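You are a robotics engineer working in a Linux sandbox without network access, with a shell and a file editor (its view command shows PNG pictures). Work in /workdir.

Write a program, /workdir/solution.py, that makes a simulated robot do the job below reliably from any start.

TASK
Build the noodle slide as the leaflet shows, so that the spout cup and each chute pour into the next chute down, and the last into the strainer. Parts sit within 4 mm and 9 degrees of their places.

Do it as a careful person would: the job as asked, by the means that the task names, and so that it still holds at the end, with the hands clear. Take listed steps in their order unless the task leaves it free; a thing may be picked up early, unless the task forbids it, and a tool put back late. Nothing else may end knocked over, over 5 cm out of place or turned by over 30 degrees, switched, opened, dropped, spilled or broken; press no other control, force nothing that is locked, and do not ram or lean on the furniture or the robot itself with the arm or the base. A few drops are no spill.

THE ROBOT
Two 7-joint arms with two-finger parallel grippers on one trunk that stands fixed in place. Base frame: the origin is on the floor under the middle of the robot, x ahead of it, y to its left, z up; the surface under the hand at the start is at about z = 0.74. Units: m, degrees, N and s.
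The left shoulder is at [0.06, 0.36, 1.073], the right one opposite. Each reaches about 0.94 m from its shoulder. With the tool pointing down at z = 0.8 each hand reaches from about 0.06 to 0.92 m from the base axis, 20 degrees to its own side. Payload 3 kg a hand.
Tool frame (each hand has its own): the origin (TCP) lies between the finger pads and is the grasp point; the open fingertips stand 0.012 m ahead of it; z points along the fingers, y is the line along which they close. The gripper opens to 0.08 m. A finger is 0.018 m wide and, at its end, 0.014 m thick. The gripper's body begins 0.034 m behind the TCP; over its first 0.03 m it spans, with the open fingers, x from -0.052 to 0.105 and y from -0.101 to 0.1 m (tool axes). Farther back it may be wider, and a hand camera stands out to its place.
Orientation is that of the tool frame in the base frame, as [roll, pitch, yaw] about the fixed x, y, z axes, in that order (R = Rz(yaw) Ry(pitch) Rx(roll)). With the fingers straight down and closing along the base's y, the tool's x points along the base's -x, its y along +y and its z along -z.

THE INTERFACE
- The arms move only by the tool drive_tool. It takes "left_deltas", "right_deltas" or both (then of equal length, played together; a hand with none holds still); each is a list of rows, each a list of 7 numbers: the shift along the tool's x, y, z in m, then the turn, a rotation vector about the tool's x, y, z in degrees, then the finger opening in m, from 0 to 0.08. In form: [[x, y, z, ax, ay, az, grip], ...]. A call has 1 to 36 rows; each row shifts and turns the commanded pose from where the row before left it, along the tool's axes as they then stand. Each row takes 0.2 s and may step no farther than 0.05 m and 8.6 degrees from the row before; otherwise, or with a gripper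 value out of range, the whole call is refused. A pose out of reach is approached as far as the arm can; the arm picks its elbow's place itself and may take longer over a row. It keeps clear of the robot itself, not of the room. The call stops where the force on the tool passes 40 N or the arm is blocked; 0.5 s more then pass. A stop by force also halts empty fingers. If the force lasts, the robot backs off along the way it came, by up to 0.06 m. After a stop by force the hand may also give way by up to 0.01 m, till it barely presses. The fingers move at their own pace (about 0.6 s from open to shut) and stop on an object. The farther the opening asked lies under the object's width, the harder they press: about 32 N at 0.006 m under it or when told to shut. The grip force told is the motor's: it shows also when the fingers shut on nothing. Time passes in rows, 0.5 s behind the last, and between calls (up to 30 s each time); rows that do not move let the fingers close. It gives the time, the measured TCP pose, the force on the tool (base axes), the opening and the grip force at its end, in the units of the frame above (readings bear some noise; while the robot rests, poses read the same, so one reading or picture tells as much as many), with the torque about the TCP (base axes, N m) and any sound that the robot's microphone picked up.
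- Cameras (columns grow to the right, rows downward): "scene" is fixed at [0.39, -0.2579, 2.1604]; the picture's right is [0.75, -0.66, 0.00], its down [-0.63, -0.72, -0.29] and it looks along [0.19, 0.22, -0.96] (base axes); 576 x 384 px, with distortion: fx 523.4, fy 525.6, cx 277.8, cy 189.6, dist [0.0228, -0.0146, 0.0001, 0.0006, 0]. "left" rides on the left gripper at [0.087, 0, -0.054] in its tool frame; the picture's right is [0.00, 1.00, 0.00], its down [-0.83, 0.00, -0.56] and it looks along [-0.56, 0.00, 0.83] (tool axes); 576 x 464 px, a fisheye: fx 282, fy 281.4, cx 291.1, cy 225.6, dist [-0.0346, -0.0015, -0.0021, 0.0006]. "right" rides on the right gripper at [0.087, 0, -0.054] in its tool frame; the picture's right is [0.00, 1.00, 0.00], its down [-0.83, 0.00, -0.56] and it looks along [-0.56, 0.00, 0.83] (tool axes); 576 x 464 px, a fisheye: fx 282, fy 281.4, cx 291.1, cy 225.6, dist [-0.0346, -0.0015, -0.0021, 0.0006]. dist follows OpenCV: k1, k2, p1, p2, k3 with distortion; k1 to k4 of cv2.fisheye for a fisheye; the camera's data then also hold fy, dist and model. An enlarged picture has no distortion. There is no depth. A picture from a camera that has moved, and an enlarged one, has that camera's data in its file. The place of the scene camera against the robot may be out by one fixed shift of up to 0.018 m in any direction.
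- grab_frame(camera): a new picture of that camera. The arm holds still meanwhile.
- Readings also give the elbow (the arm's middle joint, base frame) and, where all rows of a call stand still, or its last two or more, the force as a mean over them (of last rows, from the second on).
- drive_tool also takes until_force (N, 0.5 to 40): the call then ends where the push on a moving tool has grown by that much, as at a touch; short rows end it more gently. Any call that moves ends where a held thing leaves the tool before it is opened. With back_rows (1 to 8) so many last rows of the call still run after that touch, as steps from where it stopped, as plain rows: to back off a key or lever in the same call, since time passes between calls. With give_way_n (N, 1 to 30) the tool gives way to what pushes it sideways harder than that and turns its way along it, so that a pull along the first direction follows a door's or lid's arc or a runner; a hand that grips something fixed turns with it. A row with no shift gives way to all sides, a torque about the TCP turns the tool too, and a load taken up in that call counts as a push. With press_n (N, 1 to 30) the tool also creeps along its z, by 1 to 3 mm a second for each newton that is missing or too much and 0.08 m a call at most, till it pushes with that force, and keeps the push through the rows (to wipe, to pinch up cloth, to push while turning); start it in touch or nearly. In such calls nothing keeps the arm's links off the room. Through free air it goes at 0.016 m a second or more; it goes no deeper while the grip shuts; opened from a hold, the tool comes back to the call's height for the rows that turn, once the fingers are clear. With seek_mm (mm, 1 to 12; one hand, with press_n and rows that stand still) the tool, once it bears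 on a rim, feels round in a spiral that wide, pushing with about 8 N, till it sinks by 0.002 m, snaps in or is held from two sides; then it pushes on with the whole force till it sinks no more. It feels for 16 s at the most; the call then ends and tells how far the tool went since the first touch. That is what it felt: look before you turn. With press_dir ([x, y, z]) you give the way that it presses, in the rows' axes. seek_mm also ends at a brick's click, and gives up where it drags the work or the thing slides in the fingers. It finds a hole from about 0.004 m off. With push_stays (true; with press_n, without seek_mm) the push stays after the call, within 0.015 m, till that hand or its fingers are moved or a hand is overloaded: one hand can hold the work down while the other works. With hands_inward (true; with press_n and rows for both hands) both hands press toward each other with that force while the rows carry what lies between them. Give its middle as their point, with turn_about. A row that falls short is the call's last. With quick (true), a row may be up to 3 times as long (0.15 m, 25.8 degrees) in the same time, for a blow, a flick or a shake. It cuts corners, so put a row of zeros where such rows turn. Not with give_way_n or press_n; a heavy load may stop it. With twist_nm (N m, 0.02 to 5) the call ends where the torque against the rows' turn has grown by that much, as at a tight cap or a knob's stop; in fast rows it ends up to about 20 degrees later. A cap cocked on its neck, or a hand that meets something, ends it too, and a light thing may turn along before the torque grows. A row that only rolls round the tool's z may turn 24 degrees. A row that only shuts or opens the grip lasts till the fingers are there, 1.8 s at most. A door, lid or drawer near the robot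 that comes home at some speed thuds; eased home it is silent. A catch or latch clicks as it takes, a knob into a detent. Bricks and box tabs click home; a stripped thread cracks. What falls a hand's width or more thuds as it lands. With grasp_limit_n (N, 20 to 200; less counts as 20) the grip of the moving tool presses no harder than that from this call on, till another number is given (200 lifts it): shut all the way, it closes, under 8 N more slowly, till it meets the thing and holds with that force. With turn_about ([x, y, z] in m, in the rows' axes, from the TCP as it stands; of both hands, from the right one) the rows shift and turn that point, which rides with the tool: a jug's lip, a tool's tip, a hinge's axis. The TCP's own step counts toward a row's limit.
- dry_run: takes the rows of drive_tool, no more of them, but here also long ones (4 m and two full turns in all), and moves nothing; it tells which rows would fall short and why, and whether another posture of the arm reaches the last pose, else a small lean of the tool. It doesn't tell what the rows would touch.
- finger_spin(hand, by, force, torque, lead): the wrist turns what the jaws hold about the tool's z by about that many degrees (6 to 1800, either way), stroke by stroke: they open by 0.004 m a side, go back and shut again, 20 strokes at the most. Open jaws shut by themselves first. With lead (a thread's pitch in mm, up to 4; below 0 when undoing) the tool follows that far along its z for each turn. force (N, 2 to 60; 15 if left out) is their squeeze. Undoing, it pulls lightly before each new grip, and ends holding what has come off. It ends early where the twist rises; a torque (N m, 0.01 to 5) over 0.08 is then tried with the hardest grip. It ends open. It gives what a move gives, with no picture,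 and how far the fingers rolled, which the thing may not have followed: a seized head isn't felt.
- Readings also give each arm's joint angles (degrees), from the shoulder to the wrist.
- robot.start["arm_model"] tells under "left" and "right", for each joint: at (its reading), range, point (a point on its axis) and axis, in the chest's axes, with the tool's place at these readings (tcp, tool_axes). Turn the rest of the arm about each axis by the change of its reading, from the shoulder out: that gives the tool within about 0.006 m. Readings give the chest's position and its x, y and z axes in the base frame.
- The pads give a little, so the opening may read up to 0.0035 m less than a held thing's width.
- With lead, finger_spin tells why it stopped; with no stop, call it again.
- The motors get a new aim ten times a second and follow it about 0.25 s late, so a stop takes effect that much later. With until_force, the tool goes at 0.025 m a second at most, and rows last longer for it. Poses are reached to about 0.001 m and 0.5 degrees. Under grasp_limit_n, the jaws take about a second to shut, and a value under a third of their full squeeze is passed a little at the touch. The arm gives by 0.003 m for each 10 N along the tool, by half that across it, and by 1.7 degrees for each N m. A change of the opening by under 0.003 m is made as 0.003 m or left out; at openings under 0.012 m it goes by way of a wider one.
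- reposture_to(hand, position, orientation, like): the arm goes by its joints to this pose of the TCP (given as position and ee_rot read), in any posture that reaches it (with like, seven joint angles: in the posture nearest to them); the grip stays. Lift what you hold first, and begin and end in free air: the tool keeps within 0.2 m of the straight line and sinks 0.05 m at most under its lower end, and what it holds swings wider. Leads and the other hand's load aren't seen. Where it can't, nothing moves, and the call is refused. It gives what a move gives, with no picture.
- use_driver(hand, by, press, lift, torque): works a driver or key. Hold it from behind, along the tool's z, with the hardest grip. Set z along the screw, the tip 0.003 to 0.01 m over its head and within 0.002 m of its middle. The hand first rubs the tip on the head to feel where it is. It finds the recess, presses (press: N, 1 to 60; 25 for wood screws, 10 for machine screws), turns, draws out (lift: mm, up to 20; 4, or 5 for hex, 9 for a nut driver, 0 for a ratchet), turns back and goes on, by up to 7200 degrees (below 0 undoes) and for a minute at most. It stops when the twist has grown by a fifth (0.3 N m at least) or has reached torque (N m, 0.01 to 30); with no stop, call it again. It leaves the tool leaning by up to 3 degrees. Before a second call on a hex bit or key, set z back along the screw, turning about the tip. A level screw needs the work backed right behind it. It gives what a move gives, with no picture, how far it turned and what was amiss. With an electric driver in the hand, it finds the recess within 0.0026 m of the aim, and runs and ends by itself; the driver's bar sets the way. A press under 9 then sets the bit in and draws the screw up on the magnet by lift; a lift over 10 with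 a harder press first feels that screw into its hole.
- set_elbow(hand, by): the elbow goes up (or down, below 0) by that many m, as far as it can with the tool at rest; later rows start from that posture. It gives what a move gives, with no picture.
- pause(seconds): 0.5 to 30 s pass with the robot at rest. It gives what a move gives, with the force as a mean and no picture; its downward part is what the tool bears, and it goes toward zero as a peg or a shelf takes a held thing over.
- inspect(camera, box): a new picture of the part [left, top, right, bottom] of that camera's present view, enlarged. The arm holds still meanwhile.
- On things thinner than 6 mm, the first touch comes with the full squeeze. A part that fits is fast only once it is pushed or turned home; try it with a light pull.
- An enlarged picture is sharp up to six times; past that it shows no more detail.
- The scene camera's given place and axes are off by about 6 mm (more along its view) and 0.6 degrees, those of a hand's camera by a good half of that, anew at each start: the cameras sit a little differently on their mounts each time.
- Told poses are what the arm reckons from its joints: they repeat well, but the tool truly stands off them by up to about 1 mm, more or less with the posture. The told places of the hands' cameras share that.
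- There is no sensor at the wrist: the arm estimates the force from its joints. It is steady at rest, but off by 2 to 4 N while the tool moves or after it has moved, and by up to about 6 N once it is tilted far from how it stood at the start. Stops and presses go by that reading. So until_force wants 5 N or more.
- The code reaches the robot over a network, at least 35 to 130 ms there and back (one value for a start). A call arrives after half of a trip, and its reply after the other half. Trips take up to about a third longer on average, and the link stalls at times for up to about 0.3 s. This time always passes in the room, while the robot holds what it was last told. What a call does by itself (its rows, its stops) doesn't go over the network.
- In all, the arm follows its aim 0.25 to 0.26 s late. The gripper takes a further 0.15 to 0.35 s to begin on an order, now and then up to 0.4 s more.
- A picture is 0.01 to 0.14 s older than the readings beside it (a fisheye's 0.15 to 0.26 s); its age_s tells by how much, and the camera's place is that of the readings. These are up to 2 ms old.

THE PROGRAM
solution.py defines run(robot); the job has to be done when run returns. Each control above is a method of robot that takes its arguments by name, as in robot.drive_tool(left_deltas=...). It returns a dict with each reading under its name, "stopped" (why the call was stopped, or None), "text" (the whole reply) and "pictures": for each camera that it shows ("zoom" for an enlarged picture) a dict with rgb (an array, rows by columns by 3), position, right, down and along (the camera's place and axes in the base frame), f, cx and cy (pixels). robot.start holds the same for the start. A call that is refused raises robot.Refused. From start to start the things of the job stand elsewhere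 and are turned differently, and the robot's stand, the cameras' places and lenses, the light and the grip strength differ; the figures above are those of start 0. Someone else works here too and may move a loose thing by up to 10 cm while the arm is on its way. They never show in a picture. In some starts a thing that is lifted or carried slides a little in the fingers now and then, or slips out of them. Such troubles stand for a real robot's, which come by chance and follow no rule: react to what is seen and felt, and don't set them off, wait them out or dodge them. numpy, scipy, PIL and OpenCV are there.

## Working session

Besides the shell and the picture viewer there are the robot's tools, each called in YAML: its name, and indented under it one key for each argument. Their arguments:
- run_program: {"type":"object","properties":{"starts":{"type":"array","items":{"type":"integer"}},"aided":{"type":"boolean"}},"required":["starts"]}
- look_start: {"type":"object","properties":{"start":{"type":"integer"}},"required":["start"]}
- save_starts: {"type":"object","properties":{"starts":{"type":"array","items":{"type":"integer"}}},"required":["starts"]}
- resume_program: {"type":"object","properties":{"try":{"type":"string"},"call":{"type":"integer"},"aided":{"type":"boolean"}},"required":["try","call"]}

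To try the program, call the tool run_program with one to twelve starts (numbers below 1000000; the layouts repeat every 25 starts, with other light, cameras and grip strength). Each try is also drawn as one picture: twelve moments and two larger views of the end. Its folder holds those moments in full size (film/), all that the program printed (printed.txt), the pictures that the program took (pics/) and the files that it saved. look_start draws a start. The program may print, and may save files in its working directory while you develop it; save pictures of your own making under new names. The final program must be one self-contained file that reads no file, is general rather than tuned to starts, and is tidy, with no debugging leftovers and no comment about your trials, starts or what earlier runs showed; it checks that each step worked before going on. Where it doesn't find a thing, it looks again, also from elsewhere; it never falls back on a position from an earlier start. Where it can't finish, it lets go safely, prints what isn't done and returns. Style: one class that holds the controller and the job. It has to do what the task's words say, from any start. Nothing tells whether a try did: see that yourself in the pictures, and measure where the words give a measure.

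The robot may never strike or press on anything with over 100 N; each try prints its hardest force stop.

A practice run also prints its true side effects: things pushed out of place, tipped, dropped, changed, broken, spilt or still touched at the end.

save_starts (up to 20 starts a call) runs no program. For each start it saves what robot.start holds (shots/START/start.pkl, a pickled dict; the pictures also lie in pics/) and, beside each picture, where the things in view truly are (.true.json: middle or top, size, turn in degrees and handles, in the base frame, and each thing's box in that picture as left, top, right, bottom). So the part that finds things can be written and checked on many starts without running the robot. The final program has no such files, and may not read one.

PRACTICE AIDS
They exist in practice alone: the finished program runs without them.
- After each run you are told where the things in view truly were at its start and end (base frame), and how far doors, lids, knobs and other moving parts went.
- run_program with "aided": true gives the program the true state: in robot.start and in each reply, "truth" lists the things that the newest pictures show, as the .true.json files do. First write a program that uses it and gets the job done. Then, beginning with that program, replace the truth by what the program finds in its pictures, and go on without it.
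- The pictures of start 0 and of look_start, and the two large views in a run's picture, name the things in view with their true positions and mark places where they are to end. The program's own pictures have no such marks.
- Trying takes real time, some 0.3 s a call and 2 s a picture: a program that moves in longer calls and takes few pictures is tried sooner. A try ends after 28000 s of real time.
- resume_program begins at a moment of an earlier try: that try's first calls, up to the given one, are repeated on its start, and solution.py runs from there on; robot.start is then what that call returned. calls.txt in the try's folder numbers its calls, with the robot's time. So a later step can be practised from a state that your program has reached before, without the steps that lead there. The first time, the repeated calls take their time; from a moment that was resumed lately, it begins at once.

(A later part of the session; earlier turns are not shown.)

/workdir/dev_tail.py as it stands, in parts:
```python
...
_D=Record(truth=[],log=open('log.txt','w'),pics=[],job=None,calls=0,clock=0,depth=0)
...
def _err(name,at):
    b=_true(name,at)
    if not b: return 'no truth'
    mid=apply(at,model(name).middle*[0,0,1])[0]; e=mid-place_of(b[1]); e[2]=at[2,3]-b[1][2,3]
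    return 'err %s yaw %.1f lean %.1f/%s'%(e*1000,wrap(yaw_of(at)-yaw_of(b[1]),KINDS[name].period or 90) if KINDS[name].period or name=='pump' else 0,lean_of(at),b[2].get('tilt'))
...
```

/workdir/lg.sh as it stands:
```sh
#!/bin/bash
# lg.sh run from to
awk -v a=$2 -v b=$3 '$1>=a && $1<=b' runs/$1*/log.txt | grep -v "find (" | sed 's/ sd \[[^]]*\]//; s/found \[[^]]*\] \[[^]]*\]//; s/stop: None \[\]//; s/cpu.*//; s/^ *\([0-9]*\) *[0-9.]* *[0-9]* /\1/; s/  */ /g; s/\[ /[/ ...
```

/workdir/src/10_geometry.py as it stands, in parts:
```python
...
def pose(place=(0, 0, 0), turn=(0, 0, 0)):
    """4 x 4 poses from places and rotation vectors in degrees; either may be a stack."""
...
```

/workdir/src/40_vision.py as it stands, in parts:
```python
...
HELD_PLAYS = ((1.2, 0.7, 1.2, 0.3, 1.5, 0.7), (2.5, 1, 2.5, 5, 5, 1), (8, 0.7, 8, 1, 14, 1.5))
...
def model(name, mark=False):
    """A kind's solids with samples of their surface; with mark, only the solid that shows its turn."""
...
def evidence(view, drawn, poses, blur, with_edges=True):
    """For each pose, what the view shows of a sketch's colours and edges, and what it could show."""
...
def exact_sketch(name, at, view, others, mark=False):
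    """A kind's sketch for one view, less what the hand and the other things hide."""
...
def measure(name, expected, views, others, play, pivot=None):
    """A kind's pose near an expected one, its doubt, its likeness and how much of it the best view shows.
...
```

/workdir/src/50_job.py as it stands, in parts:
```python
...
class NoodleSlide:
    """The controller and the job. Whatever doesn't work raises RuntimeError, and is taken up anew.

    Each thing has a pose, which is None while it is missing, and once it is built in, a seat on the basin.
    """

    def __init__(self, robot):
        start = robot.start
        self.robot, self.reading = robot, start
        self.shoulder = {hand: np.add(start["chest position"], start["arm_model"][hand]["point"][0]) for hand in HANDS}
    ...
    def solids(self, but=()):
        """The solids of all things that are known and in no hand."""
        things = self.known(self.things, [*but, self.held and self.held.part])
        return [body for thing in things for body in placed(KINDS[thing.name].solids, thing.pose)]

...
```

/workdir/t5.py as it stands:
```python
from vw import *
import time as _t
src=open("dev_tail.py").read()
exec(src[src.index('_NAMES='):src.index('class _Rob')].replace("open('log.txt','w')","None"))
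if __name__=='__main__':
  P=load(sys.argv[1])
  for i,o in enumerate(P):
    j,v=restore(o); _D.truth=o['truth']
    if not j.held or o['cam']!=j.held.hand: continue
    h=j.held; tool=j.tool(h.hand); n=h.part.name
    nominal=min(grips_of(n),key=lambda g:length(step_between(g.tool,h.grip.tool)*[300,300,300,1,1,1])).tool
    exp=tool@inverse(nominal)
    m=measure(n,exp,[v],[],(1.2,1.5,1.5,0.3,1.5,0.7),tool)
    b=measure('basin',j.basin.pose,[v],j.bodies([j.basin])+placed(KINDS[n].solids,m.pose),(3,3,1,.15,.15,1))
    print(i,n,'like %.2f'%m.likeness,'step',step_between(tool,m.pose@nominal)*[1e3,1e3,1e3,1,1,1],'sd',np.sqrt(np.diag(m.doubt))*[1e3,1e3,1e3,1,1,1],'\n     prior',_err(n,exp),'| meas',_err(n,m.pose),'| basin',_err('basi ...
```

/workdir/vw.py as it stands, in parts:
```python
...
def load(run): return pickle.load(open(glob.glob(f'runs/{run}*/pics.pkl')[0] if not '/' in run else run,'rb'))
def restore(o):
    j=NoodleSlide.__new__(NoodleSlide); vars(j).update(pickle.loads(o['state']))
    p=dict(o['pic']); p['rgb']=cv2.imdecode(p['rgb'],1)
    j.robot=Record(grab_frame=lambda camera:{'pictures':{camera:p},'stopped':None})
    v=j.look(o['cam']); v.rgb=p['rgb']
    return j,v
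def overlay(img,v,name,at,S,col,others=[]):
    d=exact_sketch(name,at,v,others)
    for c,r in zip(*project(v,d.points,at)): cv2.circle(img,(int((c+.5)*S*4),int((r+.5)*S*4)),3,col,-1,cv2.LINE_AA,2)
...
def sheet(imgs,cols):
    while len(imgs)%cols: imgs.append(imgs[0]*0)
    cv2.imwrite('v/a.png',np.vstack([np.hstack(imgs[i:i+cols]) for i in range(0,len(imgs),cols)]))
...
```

run_program:
  starts: [203,206,218,235,236,246,217,212]
  aided: true

```text
start 203: the program ran to its end; ended at 398 s after 200 calls; force stops 0; side effects: none; picture: runs/042_start203/film.png
truly, at the start (base frame, m): noodle basin middle [0.827, -0.001, 0.756], turned -9.0 degrees; shortest pillar middle [0.789, 0.465, 0.769], turned 0.0 degrees; short pillar middle [0.733, 0.465, 0.793], turned 0.0 degrees; tall pillar middle [0.677, 0.465, 0.818], turned 0.0 degrees; tallest pillar middle [0.621, 0.465, 0.836], turned 0.0 degrees; bamboo chute middle [0.703, 0.244, 0.77], turned 0.0 degrees; bamboo chute middle [0.703, 0.32, 0.77], turned 0.0 degrees; bamboo chute middle [0.703, 0.396, 0.77], turned 0.0 degrees; spout cup middle [0.853, -0.244, 0.775], turned 54.0 degrees; spout cup lid middle [0.737, -0.323, 0.756], turned 177.0 degrees; water pump middle [0.811, -0.351, 0.771], turned 150.0 degrees; noodle strainer middle [0.745, -0.246, 0.764], turned 79.0 degrees; relish dish middle [0.654, -0.237, 0.757], turned 122.0 degrees; relish dish middle [0.655, -0.313, 0.757], turned 107.0 degrees; blue tray middle [0.745, -0.268, 0.747], turned -93.0 degrees; cream tray middle [0.705, 0.35, 0.747], turned 0.0 degrees
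truly, at the end (base frame, m): noodle basin middle [0.738, 0.024, 0.756], turned 19.0 degrees; shortest pillar middle [0.798, -0.035, 0.777], turned -161.0 degrees; short pillar middle [0.82, 0.061, 0.801], turned -161.0 degrees; tall pillar middle [0.721, 0.088, 0.826], turned 19.0 degrees; tallest pillar middle [0.617, 0.052, 0.844], turned 19.0 degrees; bamboo chute middle [0.8, -0.034, 0.813], turned -161.0 degrees; bamboo chute middle [0.82, 0.062, 0.862], turned -71.0 degrees; bamboo chute middle [0.719, 0.087, 0.911], turned 19.0 degrees; spout cup middle [0.63, 0.056, 0.953], turned 20.0 degrees; spout cup lid middle [0.617, 0.052, 0.989], turned -162.0 degrees; water pump middle [0.632, -0.008, 0.779], turned -163.0 degrees; noodle strainer middle [0.703, -0.055, 0.766], turned 86.0 degrees; relish dish middle [0.699, 0.023, 0.777], turned 137.0 degrees; relish dish middle [0.764, 0.029, 0.777], turned -169.0 degrees; cream tray middle [0.705, 0.35, 0.747], turned 0.0 degrees; blue tray middle [0.745, -0.268, 0.747], turned -93.0 degrees
The noodle slide is built.
VERDICT ok

start 206: the program ran to its end; ended at 606 s after 262 calls; force stops 0; side effects: none; picture: runs/042_start206/film.png
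truly, at the start (base frame, m): noodle basin middle [0.791, -0.022, 0.756], turned -167.0 degrees; shortest pillar middle [0.793, 0.407, 0.769], turned 0.0 degrees; short pillar middle [0.737, 0.407, 0.793], turned 0.0 degrees; tall pillar middle [0.681, 0.407, 0.818], turned 0.0 degrees; tallest pillar middle [0.625, 0.407, 0.836], turned 0.0 degrees; bamboo chute middle [0.708, 0.186, 0.77], turned 0.0 degrees; bamboo chute middle [0.707, 0.262, 0.77], turned 0.0 degrees; bamboo chute middle [0.707, 0.338, 0.77], turned 0.0 degrees; spout cup middle [0.934, -0.348, 0.771], turned 84.0 degrees; spout cup lid middle [0.73, -0.44, 0.756], turned -179.0 degrees; water pump middle [0.939, -0.443, 0.768], turned 55.0 degrees; noodle strainer middle [0.762, -0.36, 0.764], turned -98.0 degrees; relish dish middle [0.646, -0.307, 0.757], turned 10.0 degrees; relish dish middle [0.607, -0.447, 0.757], turned -59.0 degrees; cream tray middle [0.709, 0.292, 0.747], turned 0.0 degrees; blue tray middle [0.734, -0.385, 0.747], turned -89.0 degrees
truly, at the end (base frame, m): noodle basin middle [0.704, -0.063, 0.756], turned 102.0 degrees; shortest pillar middle [0.77, -0.011, 0.777], turned -168.0 degrees; short pillar middle [0.678, 0.024, 0.801], turned -168.0 degrees; tall pillar middle [0.638, -0.071, 0.826], turned -169.0 degrees; tallest pillar middle [0.66, -0.18, 0.844], turned -168.0 degrees; bamboo chute middle [0.769, -0.01, 0.813], turned -78.0 degrees; bamboo chute middle [0.677, 0.023, 0.862], turned 11.0 degrees; bamboo chute middle [0.638, -0.073, 0.911], turned 102.0 degrees; spout cup middle [0.657, -0.167, 0.953], turned 102.0 degrees; spout cup lid middle [0.66, -0.179, 0.989], turned 4.0 degrees; water pump middle [0.722, -0.172, 0.779], turned 101.0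 degrees; noodle strainer middle [0.779, -0.108, 0.766], turned 76.0 degrees; relish dish middle [0.7, -0.103, 0.777], turned 113.0 degrees; relish dish middle [0.703, -0.037, 0.777], turned -90.0 degrees; cream tray middle [0.709, 0.292, 0.747], turned 0.0 degrees; blue tray middle [0.734, -0.385, 0.747], turned -89.0 degrees
Trouble: the tall pillar didn't sink into its place.
The noodle slide is built.
VERDICT ok

start 218: the program ran to its end; ended at 1012 s after 424 calls; force stops 0; side effects: none; picture: runs/042_start218/film.png
truly, at the start (base frame, m): noodle basin middle [0.805, 0.026, 0.756], turned 167.0 degrees; shortest pillar middle [0.783, 0.457, 0.769], turned -1.0 degrees; short pillar middle [0.727, 0.458, 0.793], turned -1.0 degrees; tall pillar middle [0.671, 0.459, 0.818], turned -1.0 degrees; tallest pillar middle [0.615, 0.46, 0.836], turned -1.0 degrees; bamboo chute middle [0.694, 0.237, 0.77], turned -1.0 degrees; bamboo chute middle [0.695, 0.313, 0.77], turned -1.0 degrees; bamboo chute middle [0.697, 0.389, 0.77], turned -1.0 degrees; spout cup middle [0.94, -0.249, 0.771], turned 113.0 degrees; spout cup lid middle [0.762, -0.376, 0.756], turned 30.0 degrees; water pump middle [0.814, -0.267, 0.771], turned 70.0 degrees; noodle strainer middle [0.74, -0.275, 0.764], turned -180.0 degrees; relish dish middle [0.62, -0.246, 0.757], turned -58.0 degrees; relish dish middle [0.664, -0.394, 0.757], turned 49.0 degrees; cream tray middle [0.698, 0.343, 0.747], turned -1.0 degrees; blue tray middle [0.745, -0.32, 0.747], turned -90.0 degrees
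truly, at the end (base frame, m): noodle basin middle [0.736, -0.013, 0.756], turned 138.0 degrees; shortest pillar middle [0.759, 0.068, 0.777], turned -132.0 degrees; short pillar middle [0.663, 0.042, 0.801], turned -132.0 degrees; tall pillar middle [0.688, -0.058, 0.826], turned -132.0 degrees; tallest pillar middle [0.842, -0.275, 0.836], turned -55.0 degrees; bamboo chute middle [0.757, 0.069, 0.813], turned -42.0 degrees; bamboo chute middle [0.662, 0.04, 0.862], turned 48.0 degrees; bamboo chute middle [0.689, -0.06, 0.911], turned 138.0 degrees; spout cup middle [0.94, -0.249, 0.771], turned 113.0 degrees; spout cup lid middle [0.762, -0.376, 0.756], turned 30.0 degrees; water pump middle [0.815, -0.09, 0.78], turned 47.0 degrees; noodle strainer middle [0.822, -0.004, 0.766], turned 64.0 degrees; relish dish middle [0.756, -0.046, 0.777], turned 101.0 degrees; relish dish middle [0.719, 0.007, 0.777], turned -76.0 degrees; cream tray middle [0.698, 0.343, 0.747], turned -1.0 degrees; blue tray middle [0.745, -0.32, 0.747], turned -90.0 degrees
Trouble: the grip has to be planned anew.
Trouble: the way down has to be planned anew.
Trouble: the tallest pillar didn't sink into its place.
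Trouble: the tallest pillar didn't sink into its place.
Not done: tallest pillar, spout cup, lid
VERDICT ['tallest pillar 160mm -13/0', 'spout cup 283mm -25/0', 'lid 337mm 0/0']

start 235: the program ran to its end; ended at 194 s after 62 calls; force stops 0; side effects: none; picture: runs/042_start235/film.png
truly, at the start (base frame, m): noodle basin middle [0.796, -0.132, 0.756], turned 178.0 degrees; shortest pillar middle [0.789, 0.33, 0.769], turned 1.0 degrees; short pillar middle [0.733, 0.329, 0.793], turned 1.0 degrees; tall pillar middle [0.677, 0.329, 0.818], turned 1.0 degrees; tallest pillar middle [0.621, 0.328, 0.836], turned 1.0 degrees; bamboo chute middle [0.706, 0.108, 0.77], turned 1.0 degrees; bamboo chute middle [0.705, 0.184, 0.77], turned 1.0 degrees; bamboo chute middle [0.704, 0.26, 0.77], turned 1.0 degrees; spout cup middle [0.85, -0.423, 0.775], turned 142.0 degrees; spout cup lid middle [0.728, -0.463, 0.756], turned 164.0 degrees; water pump middle [0.934, -0.512, 0.768], turned -4.0 degrees; noodle strainer middle [0.729, -0.368, 0.764], turned -101.0 degrees; relish dish middle [0.619, -0.395, 0.757], turned -170.0 degrees; relish dish middle [0.657, -0.475, 0.757], turned 76.0 degrees; cream tray middle [0.706, 0.214, 0.747], turned 1.0 degrees; blue tray middle [0.748, -0.411, 0.747], turned -106.0 degrees
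truly, at the end (base frame, m): noodle basin middle [0.717, -0.094, 0.756], turned 178.0 degrees; shortest pillar middle [0.789, 0.33, 0.769], turned 1.0 degrees; short pillar middle [0.733, 0.329, 0.793], turned 1.0 degrees; tall pillar middle [0.677, 0.329, 0.818], turned 1.0 degrees; tallest pillar middle [0.621, 0.328, 0.836], turned 1.0 degrees; bamboo chute middle [0.706, 0.108, 0.77], turned 1.0 degrees; bamboo chute middle [0.705, 0.184, 0.77], turned 1.0 degrees; bamboo chute middle [0.704, 0.26, 0.77], turned 1.0 degrees; spout cup middle [0.833, -0.475, 0.775], turned 136.0 degrees; spout cup lid middle [0.728, -0.463, 0.756], turned 164.0 degrees; water pump middle [0.817, -0.384, 0.771], turned 55.0 degrees; noodle strainer middle [0.729, -0.368, 0.764], turned -101.0 degrees; relish dish middle [0.619, -0.395, 0.757], turned -170.0 degrees; relish dish middle [0.657, -0.475, 0.757], turned 76.0 degrees; cream tray middle [0.706, 0.214, 0.747], turned 1.0 degrees; blue tray middle [0.748, -0.411, 0.747], turned -106.0 degrees
Trouble: the way down has to be planned anew.
Trouble: there is no room for the pump.
Trouble: there is no room for the pump.
Not done: pump, strainer, dish, dish, shortest pillar, chute, short pillar, chute, tall pillar, chute, tallest pillar, spout cup, lid
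VERDICT ['pump 282mm -33/0', 'strainer 339mm 0/0', 'dish 319mm 0/0']

start 236: the program ran to its end; ended at 508 s after 245 calls; force stops 0; side effects: none; picture: runs/042_start236/film.png
truly, at the start (base frame, m): noodle basin middle [0.785, -0.08, 0.756], turned -90.0 degrees; shortest pillar middle [0.798, 0.36, 0.769], turned -3.0 degrees; short pillar middle [0.742, 0.363, 0.793], turned -3.0 degrees; tall pillar middle [0.686, 0.366, 0.818], turned -3.0 degrees; tallest pillar middle [0.63, 0.37, 0.836], turned -3.0 degrees; bamboo chute middle [0.665, 0.147, 0.77], turned -5.0 degrees; bamboo chute middle [0.704, 0.22, 0.77], turned -3.0 degrees; bamboo chute middle [0.708, 0.296, 0.77], turned -3.0 degrees; spout cup middle [0.932, -0.296, 0.771], turned 64.0 degrees; spout cup lid middle [0.74, -0.425, 0.756], turned 180.0 degrees; water pump middle [0.923, -0.463, 0.768], turned 128.0 degrees; noodle strainer middle [0.761, -0.313, 0.764], turned 35.0 degrees; relish dish middle [0.652, -0.356, 0.757], turned 52.0 degrees; relish dish middle [0.636, -0.453, 0.757], turned -117.0 degrees; cream tray middle [0.707, 0.25, 0.747], turned -3.0 degrees; blue tray middle [0.745, -0.37, 0.747], turned -90.0 degrees
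truly, at the end (base frame, m): noodle basin middle [0.678, -0.082, 0.756], turned -91.0 degrees; shortest pillar middle [0.604, -0.12, 0.777], turned -90.0 degrees; short pillar middle [0.686, -0.173, 0.801], turned 180.0 degrees; tall pillar middle [0.744, -0.088, 0.826], turned 179.0 degrees; tallest pillar middle [0.745, 0.022, 0.844], turned 180.0 degrees; bamboo chute middle [0.604, -0.122, 0.813], turned 90.0 degrees; bamboo chute middle [0.688, -0.172, 0.862], turned -180.0 degrees; bamboo chute middle [0.744, -0.086, 0.911], turned -90.0 degrees; spout cup middle [0.745, 0.009, 0.953], turned -90.0 degrees; spout cup lid middle [0.745, 0.021, 0.989], turned 138.0 degrees; water pump middle [0.683, 0.027, 0.779], turned 90.0 degrees; noodle strainer middle [0.615, -0.024, 0.766], turned 43.0 degrees; relish dish middle [0.691, -0.044, 0.777], turned -59.0 degrees; relish dish middle [0.674, -0.108, 0.777], turned 133.0 degrees; cream tray middle [0.707, 0.25, 0.747], turned -3.0 degrees; blue tray middle [0.745, -0.37, 0.747], turned -90.0 degrees
Trouble: the grip has to be planned anew.
The noodle slide is built.
VERDICT ok

start 246: the program ran to its end; ended at 528 s after 247 calls; force stops 0; side effects: none; picture: runs/042_start246/film.png
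truly, at the start (base frame, m): noodle basin middle [0.805, 0.024, 0.756], turned -92.0 degrees; shortest pillar middle [0.789, 0.465, 0.769], turned 0.0 degrees; short pillar middle [0.733, 0.465, 0.793], turned 0.0 degrees; tall pillar middle [0.677, 0.465, 0.818], turned 0.0 degrees; tallest pillar middle [0.621, 0.465, 0.836], turned 0.0 degrees; bamboo chute middle [0.703, 0.244, 0.77], turned 0.0 degrees; bamboo chute middle [0.659, 0.324, 0.77], turned 1.0 degrees; bamboo chute middle [0.683, 0.396, 0.77], turned -171.0 degrees; spout cup middle [0.911, -0.198, 0.771], turned 107.0 degrees; spout cup lid middle [0.74, -0.325, 0.756], turned 180.0 degrees; water pump middle [0.858, -0.352, 0.771], turned 137.0 degrees; noodle strainer middle [0.769, -0.242, 0.764], turned -121.0 degrees; relish dish middle [0.669, -0.183, 0.757], turned 109.0 degrees; relish dish middle [0.645, -0.315, 0.757], turned 180.0 degrees; cream tray middle [0.705, 0.35, 0.747], turned 0.0 degrees; blue tray middle [0.745, -0.27, 0.747], turned -90.0 degrees
truly, at the end (base frame, m): noodle basin middle [0.692, 0.004, 0.756], turned -92.0 degrees; short pillar middle [0.696, -0.086, 0.801], turned 177.0 degrees; tall pillar middle [0.757, -0.004, 0.826], turned 178.0 degrees; tallest pillar middle [0.762, 0.106, 0.844], turned -3.0 degrees; bamboo chute middle [0.616, -0.033, 0.813], turned 88.0 degrees; bamboo chute middle [0.698, -0.086, 0.862], turned 178.0 degrees; bamboo chute middle [0.758, -0.002, 0.911], turned -93.0 degrees; spout cup middle [0.762, 0.093, 0.953], turned -91.0 degrees; spout cup lid middle [0.762, 0.107, 0.989], turned 76.0 degrees; water pump middle [0.7, 0.114, 0.779], turned 175.0 degrees; noodle strainer middle [0.629, 0.065, 0.766], turned 147.0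 degrees; relish dish middle [0.705, 0.041, 0.777], turned 61.0 degrees; relish dish middle [0.687, -0.022, 0.777], turned 132.0 degrees; cream tray middle [0.705, 0.35, 0.747], turned 0.0 degrees; blue tray middle [0.745, -0.27, 0.747], turned -90.0 degrees; yellow t-shirt middle [0.935, -0.508, 0.772], its own corners (two of the hem, then the upper outer ends) [[0.929, -0.429, 0.741], [0.938, -0.502, 0.741], [0.836, -0.557, 0.741], [1.011, -0.454, 0.741]], the middle of its top edge [0.911, -0.592, 0.745], 20% lying open
Trouble: the grip has to be planned anew.
Trouble: the chute slipped out of the fingers.
The noodle slide is built.
VERDICT ok

start 217: the program ran to its end; ended at 508 s after 262 calls; force stops 0; side effects: none; picture: runs/042_start217/film.png
truly, at the start (base frame, m): noodle basin middle [0.778, 0.028, 0.756], turned -99.0 degrees; shortest pillar middle [0.745, 0.479, 0.769], turned -2.0 degrees; short pillar middle [0.689, 0.482, 0.793], turned -2.0 degrees; tall pillar middle [0.633, 0.484, 0.818], turned -2.0 degrees; tallest pillar middle [0.577, 0.487, 0.836], turned -2.0 degrees; bamboo chute middle [0.612, 0.273, 0.77], turned -1.0 degrees; bamboo chute middle [0.653, 0.338, 0.77], turned -2.0 degrees; bamboo chute middle [0.623, 0.413, 0.77], turned -10.0 degrees; spout cup middle [0.889, -0.229, 0.771], turned -90.0 degrees; spout cup lid middle [0.687, -0.329, 0.756], turned 179.0 degrees; water pump middle [0.805, -0.353, 0.771], turned -122.0 degrees; noodle strainer middle [0.727, -0.202, 0.764], turned 64.0 degrees; relish dish middle [0.581, -0.191, 0.757], turned -61.0 degrees; relish dish middle [0.592, -0.317, 0.757], turned 179.0 degrees; cream tray middle [0.656, 0.368, 0.747], turned -2.0 degrees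; blue tray middle [0.693, -0.274, 0.747], turned -91.0 degrees
truly, at the end (base frame, m): noodle basin middle [0.652, 0.006, 0.756], turned -99.0 degrees; shortest pillar middle [0.573, -0.021, 0.777], turned -99.0 degrees; short pillar middle [0.647, -0.085, 0.801], turned -99.0 degrees; tall pillar middle [0.717, -0.01, 0.826], turned -98.0 degrees; tallest pillar middle [0.58, 0.487, 0.836], turned -2.0 degrees; bamboo chute middle [0.573, -0.023, 0.813], turned 81.0 degrees; bamboo chute middle [0.648, -0.084, 0.862], turned 171.0 degrees; bamboo chute middle [0.717, -0.008, 0.911], turned -99.0 degrees; spout cup middle [0.889, -0.229, 0.771], turned -90.0 degrees; spout cup lid middle [0.687, -0.329, 0.756], turned 179.0 degrees; water pump middle [0.673, 0.114, 0.78], turned -100.0 degrees; noodle strainer middle [0.598, 0.073, 0.766], turned 12.0 degrees; relish dish middle [0.67, 0.042, 0.777], turned 59.0 degrees; relish dish middle [0.644, -0.02, 0.777], turned -62.0 degrees; blue tray middle [0.693, -0.274, 0.747], turned -91.0 degrees; cream tray middle [0.656, 0.368, 0.747], turned -2.0 degrees
Trouble: the grip has to be planned anew.
Trouble: the left hand didn't get its grip.
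Not done: tallest pillar, spout cup, lid
VERDICT ['tallest pillar 417mm 7/0', 'spout cup 396mm 9/0', 'lid 490mm 0/0']

start 212: the program ran to its end; ended at 440 s after 224 calls; force stops 0; side effects: none; picture: runs/042_start212/film.png
truly, at the start (base frame, m): noodle basin middle [0.752, 0.081, 0.756], turned -94.0 degrees; shortest pillar middle [0.728, 0.536, 0.769], turned 3.0 degrees; short pillar middle [0.672, 0.533, 0.793], turned 3.0 degrees; tall pillar middle [0.616, 0.529, 0.818], turned 3.0 degrees; tallest pillar middle [0.56, 0.526, 0.836], turned 3.0 degrees; bamboo chute middle [0.655, 0.31, 0.77], turned 3.0 degrees; bamboo chute middle [0.651, 0.386, 0.77], turned 3.0 degrees; bamboo chute middle [0.646, 0.462, 0.77], turned 3.0 degrees; spout cup middle [0.804, -0.179, 0.775], turned 58.0 degrees; spout cup lid middle [0.699, -0.294, 0.756], turned -176.0 degrees; water pump middle [0.796, -0.275, 0.771], turned 85.0 degrees; noodle strainer middle [0.674, -0.16, 0.764], turned -12.0 degrees; relish dish middle [0.597, -0.201, 0.757], turned -176.0 degrees; relish dish middle [0.602, -0.312, 0.757], turned -139.0 degrees; cream tray middle [0.651, 0.416, 0.747], turned 3.0 degrees; blue tray middle [0.7, -0.239, 0.747], turned -86.0 degrees
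truly, at the end (base frame, m): noodle basin middle [0.637, 0.041, 0.756], turned -94.0 degrees; shortest pillar middle [0.559, 0.008, 0.777], turned -94.0 degrees; short pillar middle [0.638, -0.05, 0.801], turned -94.0 degrees; tall pillar middle [0.702, 0.031, 0.826], turned -95.0 degrees; tallest pillar middle [0.71, 0.141, 0.844], turned -4.0 degrees; bamboo chute middle [0.559, 0.006, 0.813], turned 86.0 degrees; bamboo chute middle [0.64, -0.05, 0.862], turned 176.0 degrees; bamboo chute middle [0.702, 0.032, 0.911], turned -94.0 degrees; spout cup middle [0.71, 0.128, 0.953], turned -94.0 degrees; spout cup lid middle [0.71, 0.141, 0.989], turned 75.0 degrees; water pump middle [0.649, 0.15, 0.779], turned 85.0 degrees; noodle strainer middle [0.577, 0.104, 0.766], turned 65.0 degrees; relish dish middle [0.651, 0.078, 0.777], turned 158.0 degrees; relish dish middle [0.631, 0.014, 0.777], turned -53.0 degrees; cream tray middle [0.651, 0.416, 0.747], turned 3.0 degrees; blue tray middle [0.7, -0.239, 0.747], turned -86.0 degrees
The noodle slide is built.
VERDICT ok
```

```bash
cd /workdir && n=$(grep "RAISES" runs/042_start217/log.txt | head -1 | awk '{print $1}'); echo $n; grep -c RAISES runs/042_start217/log.txt; grep "RAISES" runs/042_start217/log.txt | awk '{print $1}' | tr '\n' ' '; n=$(grep "didn't get" runs/042_start217/log.txt | head -1 | awk '{print $1}'); ./lg.sh 042_start217 $((n-8)) $((n+12)) 200
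```

```text
168
20
168 170 175 180 185 190 195 200 205 210 215 220 225 230 235 240 245 250 255 260 168 PIC 42 left
168 fit1 tallest pillar like 0.36 share 0.92 step [-3.4 -11.6 0.3 0. 0. 1.4] err [0.6 0.6 -5.2] yaw -0.9 lean 0.0/0
168 exam tallest pillar like 0.44 share 0.92 step [-3.8 -16.4 0.5 0. -0. -12.5] err [-0.1 -4.1 -5.] yaw -14.8 lean 0.0/0
168 fetch RAISES ('the grip has to be planned anew')
168 plan tallest pillar left final=True effort 0.1 tilt 0 open 30/12 along 0 
170 PIC 43 left
170 fit1 tallest pillar like 0.43 share 0.92 step [0. 3.3 0. -0. -0. 0.1] err [0.9 -1. -5.5] yaw -14.7 lean 0.0/0
170 exam tallest pillar like 0.52 share 0.93 step [3.4 3.5 0.2 -0. -0. 11.4] err [4.2 -1.7 -5.3] yaw -3.4 lean 0.1/0
170 fetch RAISES ('the grip has to be planned anew')
170 plan tallest pillar left final=True effort 0.2 tilt -20 open 30/12 along 0 
172 PIC 44 left
172 fit1 tallest pillar like 0.39 share 0.89 step [-3.7 -1.3 0.4 0. -0. 0.3] err [0.3 -2.7 -5.2] yaw -3.1 lean 0.1/0
172 exam tallest pillar like 0.40 share 0.89 step [-3.9 -1.7 0.4 0. -0. 1.9] err [0.1 -3.1 -5.1] yaw -1.5 lean 0.1/0
173 drive left 3 {'uf': 7} [577.3 483.8 924.9] F [0.6 -0.3 3.2] w 0.0304 N 0.1 
175 fetch RAISES ("the left hand didn't get its grip")
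175 plan tallest pillar left final=True effort 0.3 tilt -10 open 30/12 along 0 
177 PIC 45 left
177 fit1 tallest pillar like 0.36 share 0.91 step [0.6 0.3 0. -0. 0. 0.] err [0.7 -2.8 -5.5] yaw -1.4 lean 0.1/0
177 exam tallest pillar like 0.39 share 0.92 step [0.8 5.4 0.3 -0. 0.1 -2.5] err [1.3 2.3 -5.2] yaw -4.0 lean 0.0/0
178 drive left 3 {'uf': 7} [578.1 489.6 923.3] F [0.4 -1.5 2.6] w 0.0299 N 0.0 
180 fetch RAISES ("the left hand didn't get its grip")
180 plan tallest pillar left final=True effort 0.7 tilt -10 open 30/12 along 0 
182 PIC 46 left
182 fit1 tallest pillar like 0.42 share 0.91 step [-0.2 0.5 0.2 0. 0. 0.5] err [1.2 2.8 -5.3] yaw -3.5 lean 0.0/0
182 exam tallest pillar like 0.44 share 0.91 step [-0.3 0.6 0.3 0. 0.1 5.3] err [1.1 2.8 -5.2] yaw 1.3 lean 0.0/0
183 drive left 3 {'uf': 7} [577.7 489.9 923.9] F [-0.6 -1. 1.2] w 0.0299 N 0.0 
185 fetch RAISES ("the left hand didn't get its grip")
185 plan tallest pillar left final=True effort 0.5 tilt -20 open 30/12 along 0 
187 PIC 47 left
187 fit1 tallest pillar like 0.52 share 0.89 step [2.6 -3.5 0.1 0. 0. -0.] err [2.7 -0.7 -5.4] yaw 1.3 lean 0.0/0
187 exam tallest pillar like 0.52 share 0.89 step [2.6 -3.5 0.1 0. 0. -0.] err [2.7 -0.7 -5.4] yaw 1.3 lean 0.0/0
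```

```bash
cd /workdir && ./lg.sh 042_start235 32 62 200 | uniq | head -48
```

```text
32 PIC 10 right
34 PIC 11 right
34 fit3 basin like 0.53 share 1.00 step [-1.3 2.3 0.7 -0. 0. -0.3] err [-0.1 -0.5 0.7] yaw -0.2 lean 0.1/0
34 check_slide 
34 slide_basin ('left', [0.7157278651434845, -0.09216189483416426, 0.74], np.float64(178.09308345722485), 'err [-0.1 -0.5 0.] yaw -0.2 lean 0.0/0') 
34 draw_basin_near 
34 plan None 
34 plan_clearing spout cup 
36 PIC 12 right
36 fit1 spout cup like 0.49 share 1.00 step [3.2 0.4 0.7 0. -0. 0.] err [-0.9 0.2 -1.2] yaw -0.3 lean 0.0/0
36 exam spout cup like 0.49 share 1.00 step [3.2 0.4 0.7 0. -0. 0.] err [-0.9 0.2 -1.2] yaw -0.3 lean 0.0/0
37 drive right 3 {'uf': 7} [859.1 -430.8 800.2] F [1.6 -1.8 1.7] w 0.072 N 0.0 
39 fetch w 53.4 err [-0.7 0.9 -1.5] yaw -0.1 lean 0.3/0 
41 PIC 13 right
41 fit1 spout cup like 0.27 share 0.75 step [1.6 -0.2 0.5 -0.2 -1.3 -0.1] err [-1.2 0.9 -0.8] yaw -0.5 lean 0.9/0
43 drive right 1 {'uf': 6} [840.3 -482.8 800.6] F [0.3 -2.7 1.2] w 0.0534 N 34.4 stop: force [] 
43 lower twist 0 gap -0.7 err [-1.6 1.1 0.6] yaw -0.4 lean 0.1/2 
44 put_aside 
44 plan pump right final=False effort 17.8 tilt 40 open 62/44 along -5 
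46 PIC 14 right
46 fit1 pump like 0.31 share 1.00 step [-0.8 0.1 -0.6 -0. -0.1 -0.] err [0.6 -0.7 -0.4] yaw 0.7 lean 0.1/0
46 exam pump like 0.31 share 1.00 step [-0.8 0.1 -0.6 -0. -0.1 -0.] err [0.6 -0.7 -0.4] yaw 0.7 lean 0.1/0
47 drive right 3 {'uf': 7} [928.9 -514.3 788.5] F [0.6 -2.9 1.] w 0.0624 N 0.0 
49 fetch w 44.1 err [0.2 -0.2 0.4] yaw 0.6 lean 0.4/0 
49 plan pump right final=False effort 9.1 tilt 40 open 62/44 along -6 
50 drive right 15 {} [816.1 -390.5 842.5] F [1.5 -1. -1.9] w 0.0441 N 34.4 ('DJ', array([-30.6, 10.1, 43.5, 3. , -47. , -11.3, 21.3]), [-40.0, 62.7, 43.5, 79.5, 3.9, 44.0, -90.5]) 
51 set_elbow {'hand': 'right', 'by': 0.1} None
52 PIC 15 right
52 fit1 pump like 0.12 share 0.76 step [-17.2 -3.5 -4.5 -5.8 23.3 0.1] err [-2.5 -5.1 -3.4] yaw -0.7 lean 23.8/1
52 lower RAISES ('the way down has to be planned anew')
52 deliver RAISES ('the way down has to be planned anew')
52 plan None 
53 drive right 2 {'uf': 8} [816.3 -389.9 892.4] F [2.7 -0.4 -0.1] w 0.0441 N 34.1 
53 put_aside RAISES ('there is no room for the pump')
53 deliver RAISES ('there is no room for the pump')
53 plan None 
54 drive right 2 {'uf': 8} [816. -389.7 942.] F [1.8 0.6 -0.9] w 0.0441 N 33.7 
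54 put_aside RAISES ('there is no room for the pump')
54 deliver RAISES ('there is no room for the pump')
55 drive right 2 {'uf': 8} [816.1 -390.2 992.2] F [1.3 -0.1 -0.1] w 0.0441 N 34.3 
55 put_aside RAISES ('there is no room for the pump')
56 drive right 2 {'uf': 8} [816.4 -389.7 1042.7] F [2.3 1. -0.2] w 0.0441 N 33.7 
56 put_aside RAISES ('there is no room for the pump')
57 drive right 2 {'uf': 8} [816.4 -389.9 1092.6] F [2.6 -0.7 -0.5] w 0.0441 N 33.5 
57 put_aside RAISES ('there is no room for the pump')
58 drive right 2 {'uf': 8} [816.8 -389.6 1142.3] F [1.5 0.4 -0.3] w 0.0441 N 34.1 
58 put_aside RAISES ('there is no room for the pump')
59 drive right 8 {'uf': 6} [815.8 -390. 793.4] F [1.8 0.7 -0.3] w 0.0441 N 33.9 
```

```bash
cd /workdir && grep "RAISES\|!!\|slide_basin\|plan tallest" runs/042_start218/log.txt | grep -v "lower RAI" | sed 's/\[(.right.*//; s/RuntimeError//' | cut -c1-170 | head -30
```

```text
  26   73.4   146    !!MOVED noodle basin [-72. -37.   0.] to [0.734, -0.011, 0.756] yaw 167.0 168.0 tilt 0 foot 0.74 
  34   93.7   177   slide_basin ('right', [0.7329745280799812, -0.014736875590745713, 0.74], np.float64(136.78805347051173), 'err [ 0.1 -0.1  0. ] yaw -0.2 lean 0.0/0') c
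  94  203.1   351  fetch RAISES ('the grip has to be planned anew')
 162  327.2   570  plan tallest pillar left final=False effort 5.5 tilt 0 open 30/12 along 0 cpu 10.1
 167  347.1   591   plan tallest pillar left final=False effort 5.5 tilt -0 open 30/12 along 0 cpu 0.6
 172  355.5   605  plan tallest pillar right final=True effort 0.5 tilt -20 open 30/12 along 0 cpu 0.1
 178  371.7   623   plan tallest pillar right final=True effort 0.1 tilt -20 open 30/12 along -0 cpu 0.1
 180  377.1   631  deliver RAISES ('the way down has to be planned anew')
 180  377.1   631   plan tallest pillar right final=True effort 0.6 tilt -18 open 30/12 along 4 cpu 0.0
 189  387.6   651  deliver RAISES ("the tallest pillar didn't sink into its place")
 197  413.1   688   plan tallest pillar right final=False effort 6.2 tilt -18 open 30/12 along 3 cpu 0.5
 202  421.5   697  deliver RAISES ("the tallest pillar didn't sink into its place")
 215  457.8   741  put_aside RAISES ("the tallest pillar didn't sink into its place")
 228  492.0   784  put_aside RAISES ("the tallest pillar didn't sink into its place")
 241  529.8   827  put_aside RAISES ("the tallest pillar didn't sink into its place")
 254  566.5   870  put_aside RAISES ("the tallest pillar didn't sink into its place")
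 267  602.7   917  put_aside RAISES ("the tallest pillar didn't sink into its place")
 280  639.9   963  put_aside RAISES ("the tallest pillar didn't sink into its place")
 293  675.7  1008  put_aside RAISES ("the tallest pillar didn't sink into its place")
 306  711.7  1061  put_aside RAISES ("the tallest pillar didn't sink into its place")
 319  746.7  1113  put_aside RAISES ("the tallest pillar didn't sink into its place")
 332  779.9  1156  put_aside RAISES ("the tallest pillar didn't sink into its place")
 345  814.8  1205  put_aside RAISES ("the tallest pillar didn't sink into its place")
 358  848.1  1257  put_aside RAISES ("the tallest pillar didn't sink into its place")
 371  883.0  1299  put_aside RAISES ("the tallest pillar didn't sink into its place")
 384  919.4  1345  put_aside RAISES ("the tallest pillar didn't sink into its place")
 397  955.2  1387  put_aside RAISES ("the tallest pillar didn't sink into its place")
 410  990.1  1431  put_aside RAISES ("the tallest pillar didn't sink into its place")
 415  996.0  1439  put_aside RAISES ("the tallest pillar didn't sink into its place")
 420 1001.7  1447  put_aside RAISES ("the tallest pillar didn't sink into its place")
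```

```bash
cd /workdir && awk '$1<=20' runs/042_start217/log.txt | grep "tray\|tallest\|calib\|basin" | cut -c1-200 | head -24; ./lg.sh 042_start218 160 216 200 | grep -v "set_elbow\|fit3" | head -60
```

```text
   8   12.8    26      fit3 basin like 0.49 share 1.00 step [-0.5  0.2 -1.3 -0.1  0.   0.1] err [-0.5 -0.2 -2.2] yaw 0.5 lean 0.1/0
   8   12.8    27      fit3 basin like 0.11 share 1.00 step [-0.1  0.5 -0.3  0.   0.   0.4] err [ 8.6 58.4 -1.3] yaw 39.4 lean 0.0/0
   8   12.8    27      fit3 basin like 0.09 share 1.00 step [-0.5 -0.1 -0.3  0.   0.  -0.3] err [141.   13.6  -0.4] yaw 1.6 lean 0.0/0
   8   12.8    27   find ('basin', ([0.777, 0.028, 0.738], 'err [-0.5 -0.2 -2.2] yaw 0.5 lean 0.1/0')) cpu 2.6
  19   34.0    64   calibrate (8, [array([ 90.8,  -0.2, -58.5]), array([ 86.4,   2.4, -57.2])], 'err [1.2 0.4 0. ] yaw 0.3 lean 0.0/0') cpu 2.0
  19   34.0    68      fit3 blue tray like 0.44 share 1.00 step [-0.4 -0.1  0.5 -0.   0.1  0.1] err [0.5 0.8 2.3] yaw -0.1 lean 0.1/0
  19   34.0    68      fit3 blue tray like 0.43 share 1.00 step [ 0.4 -0.   0.9  0.  -0.1 -0.1] err [0.4 0.9 2.4] yaw -0.1 lean 0.1/0
  19   34.0    68      fit3 blue tray like 0.43 share 1.00 step [ 0.1 -0.7  1.1 -0.   0.2  0.1] err [0.5 0.3 2. ] yaw -0.0 lean 0.2/0
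  19   34.0    68   find ('blue tray', ([0.693, -0.273, 0.742], 'err [0.5 0.8 2.3] yaw -0.1 lean 0.1/0')) cpu 1.3
  19   34.0    73      fit3 cream tray like 0.52 share 1.00 step [-1.5 -0.3  1.5  0.1 -0.  -0.1] err [ 1.6 -0.5  0.6] yaw -0.2 lean 0.1/0
  19   34.0    74      fit3 cream tray like 0.47 share 1.00 step [-0.2 -0.2 -0.6  0.1  0.1 -0. ] err [ 3.6  0.8 -1.8] yaw -0.2 lean 0.1/0
  19   34.0    74      fit3 cream tray like 0.51 share 1.00 step [-0.5 -0.4  1.2 -0.   0.1  0.2] err [ 2.9 -0.7 -0.2] yaw -0.2 lean 0.1/0
  19   34.0    74   find ('cream tray', ([0.658, 0.368, 0.741], 'err [ 1.6 -0.5  0.6] yaw -0.2 lean 0.1/0')) cpu 1.6
  19   34.0    81      fit3 tallest pillar like 0.51 share 1.00 step [ 0.5  0.4  0.1  0.  -0.  -0. ] err [ 1.8  3.4 -0.3] yaw -1.3 lean 0.0/0
  19   34.0    82      fit3 tallest pillar like 0.51 share 0.90 step [ 0.  -0.4 -0.2 -0.  -0.  -0. ] err [ 5.2 13.3 -5.5] yaw 18.7 lean 0.0/0
  19   34.0    82      fit3 tallest pillar like 0.24 share 0.92 step [-0.7 -0.1 -0.2  0.   0.  -0. ] err [16.4 46.5 -4. ] yaw 10.2 lean 0.0/0
  19   34.0    82   find ('tallest pillar', ([0.582, 0.499, 0.738], 'err [ 4.9 12.  -5.5] yaw -2.3 lean 0.0/0')) cpu 0.8
160 drive left 1 {'uf': 6} [688.2 -58.4 928.1] F [-0.1 -0.8 1.3] w 0.0445 N 28.2 stop: force [] 
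160 lower twist 0 gap -0.0 err [0.3 0.4 0.] yaw -0.2 lean 0.0/0 
162 PIC 42 left
162 fit1 chute like 0.31 share 1.00 step [0.4 0.1 -0. 0.3 -0.4 -0.1] err [0.1 0.6 -0.] yaw -0.3 lean 0.5/0
162 deliver ==== open 3 
162 plan tallest pillar left final=False effort 5.5 tilt 0 open 30/12 along 0 
164 PIC 43 left
164 fit1 tallest pillar like 0.58 share 1.00 step [-0.3 -0.5 0.1 0.1 0. 0.4] err [0.1 -0.5 -0.3] yaw -2.5 lean 0.1/0
164 exam tallest pillar like 0.58 share 1.00 step [-0.4 -0.5 0.1 0.1 0.1 2.2] err [0. -0.5 -0.3] yaw -0.7 lean 0.1/0
165 drive left 3 {'uf': 7} [615.4 459.7 927.4] F [0.3 -0.2 -0.5] w 0.0296 N 0.0 
167 fetch w 11.2 err [0. -0.5 -0.2] yaw -0.9 lean 0.1/0 
167 plan tallest pillar left final=False effort 5.5 tilt -0 open 30/12 along 0 
169 PIC 44 left
169 fit1 tallest pillar like 0.48 share 0.68 step [-0.5 0.1 0.2 0.2 0.1 -0.] err [0.4 -0.6 0.2] yaw -0.5 lean 0.2/0
171 drive left 1 {'uf': 6} [624.2 254.1 927.2] F [1. 0. -0.3] w 0.0112 N 28.4 stop: force [] 
171 lower twist 0 gap 0.0 err [-0.1 -0.4 -0.1] yaw -0.6 lean 0.2/0 
172 deliver ==== open 3 
172 plan tallest pillar right final=True effort 0.5 tilt -20 open 30/12 along 0 
175 PIC 45 right
175 fit1 tallest pillar like 0.26 share 1.00 step [0. 0. -0. 0. 0. -0.1] err [-0. -0.3 -0.1] yaw -0.6 lean 0.1/0
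175 exam tallest pillar like 0.27 share 1.00 step [-0. 0.1 -0. 0.1 0.1 0.7] err [-0.1 -0.3 -0.1] yaw 0.2 lean 0.1/0
176 drive right 3 {'uf': 7} [624.8 253.4 930.9] F [-1.2 -2.9 1.] w 0.0297 N 0.0 
178 fetch w 11.1 err [-0.8 -0.9 0.4] yaw -0.0 lean 0.1/0 
178 plan tallest pillar right final=True effort 0.1 tilt -20 open 30/12 along -0 
180 PIC 46 right
180 fit1 tallest pillar like 0.47 share 0.62 step [2. 0.8 10.9 0.7 -2. -0.2] err [-1.7 0.9 11.4] yaw -0.3 lean 2.1/0
180 fit1 basin like 0.19 share 0.25 step [0.9 -0.2 0.2 -0. -0. 0.1] err [-0.4 0.7 0.2] yaw -0.1 lean 0.0/0
180 lower RAISES ('the way down has to be planned anew')
180 deliver RAISES ('the way down has to be planned anew')
180 plan tallest pillar right final=True effort 0.6 tilt -18 open 30/12 along 4 
182 PIC 47 right
182 fit1 tallest pillar like 0.41 share 0.55 step [0.2 0. -0.3 0. 0.2 -0.] err [-1.4 -0.1 10.6] yaw -0.3 lean 0.2/2
182 fit1 basin like 0.15 share 0.28 step [0.6 0.3 0.1 -0. -0. 0.2] err [-0.6 0.1 0.1] yaw -0.0 lean 0.0/0
184 drive right 1 {'uf': 6} [773.9 -133.3 939.5] F [-2.3 -0.5 -0.3] w 0.0111 N 28.4 stop: force [] 
185 drive right 2 {'press_n': 7} [774.2 -132.9 939.5] F [-3.2 -0.8 5.8] w 0.0111 N 28.0 
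186 drive right 2 {'press_n': 7} [774. -133.7 939.5] F [-2.6 -1.1 5.9] w 0.0111 N 28.0 
187 drive right 2 {'press_n': 7} [773.8 -133.8 939.4] F [-2.5 -1.6 7.5] w 0.0111 N 27.3 
189 lower RAISES ("the tallest pillar didn't sink into its place")
189 deliver RAISES ("the tallest pillar didn't sink into its place")
192 PIC 48 left
194 PIC 49 left
196 PIC 50 left
196 check_slide 
197 plan tallest pillar right final=False effort 6.2 tilt -18 open 30/12 along 3 
199 PIC 51 right
199 fit1 tallest pillar like 0.36 share 0.54 step [1.6 -0.1 -0.8 -0.4 0.2 0.3] err [0.1 -0.4 10.3] yaw -0.1 lean 0.3/1
201 drive right 1 {'uf': 6} [666.4 -296.8 931.2] F [-1.9 -0.3 -0.8] w 0.0111 N 28.0 stop: force [] 
202 lower RAISES ("the tallest pillar didn't sink into its place")
202 deliver RAISES ("the tallest pillar didn't sink into its place")
205 PIC 52 left
207 PIC 53 left
209 PIC 54 left
209 check_slide 
212 PIC 55 right
212 fit1 tallest pillar like 0.22 share 0.55 step [0.6 -0.9 -0.1 -0.3 -0.3 0.3] err [-0.4 0.1 10.1] yaw 0.1 lean 0.2/1
214 drive right 1 {'uf': 6} [845.6 -277. 931.2] F [-1.1 -3.4 -0.6] w 0.0111 N 28.1 stop: force [] 
215 lower RAISES ("the tallest pillar didn't sink into its place")
215 put_aside RAISES ("the tallest pillar didn't sink into its place")
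```

```bash
cd /workdir && cat > t34.py <<'E'
from t5 import *
from t5 import _D,_err
imgs=[]
for r,i in (('042_start218',46),('042_start235',15)):
    P=load(r); j,v=restore(P[i]); _D.truth=P[i]['truth']; part=j.held.part
    img=cv2.resize(v.rgb[...,::-1].copy(),None,fx=3,fy=3,interpolation=cv2.INTER_CUBIC)
    imgs.append(img[450:1290,560:1200].copy())
    for k,play in enumerate(HELD_PLAYS):
        m=measure(part.name,part.pose,[v],j.solids(),play,v.tool)
        d=exact_sketch(part.name,m.pose,v,j.solids()); e=evidence(v,d,m.pose[None],1)
        print(r,round(m.likeness,2),_err(part.name,m.pose),e[0,0],e[1,0],model(part.name).palette)
        if k!=1: overlay(img,v,part.name,m.pose,3,[(0,0,255),0,(255,0,0)][k])
    imgs.append(img[450:1290,560:1200])
sheet([cv2.resize(i,None,fx=.7,fy=.7,interpolation=cv2.INTER_AREA) for i in imgs],4)
E
python3 t34.py
```

```text
042_start218 0.29 err [0.   0.3  0.39] yaw -0.3 lean 0.5/0 [ 48.73   6.22 105.89] [ 51.  24. 173.] [np.str_('green'), np.str_('cream')]
042_start218 0.19 err [-5.61  8.47  2.2 ] yaw 0.5 lean 5.1/0 [45.41 10.02 43.7 ] [ 46.  28. 129.] [np.str_('green'), np.str_('cream')]
042_start218 0.47 err [-1.69  0.91 11.39] yaw -0.3 lean 2.1/0 [ 44.07  21.44 126.98] [ 48.  27. 213.] [np.str_('green'), np.str_('cream')]
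042_start235 0.07 err [-0.13  0.57  0.63] yaw 0.1 lean 0.7/1 [  0.15  15.46 158.85] [ 17.93  57.   263.  ] [np.str_('red'), np.str_('white')]
042_start235 0.06 err [-0.2   0.15  0.65] yaw 1.0 lean 0.9/1 [  0.18  15.5  168.7 ] [ 22.  57. 263.] [np.str_('red'), np.str_('white')]
042_start235 0.12 err [-2.52 -5.09 -3.44] yaw -0.7 lean 23.8/1 [  0.    16.96 166.14] [  0.  59. 323.] [np.str_('red'), np.str_('white')]
```

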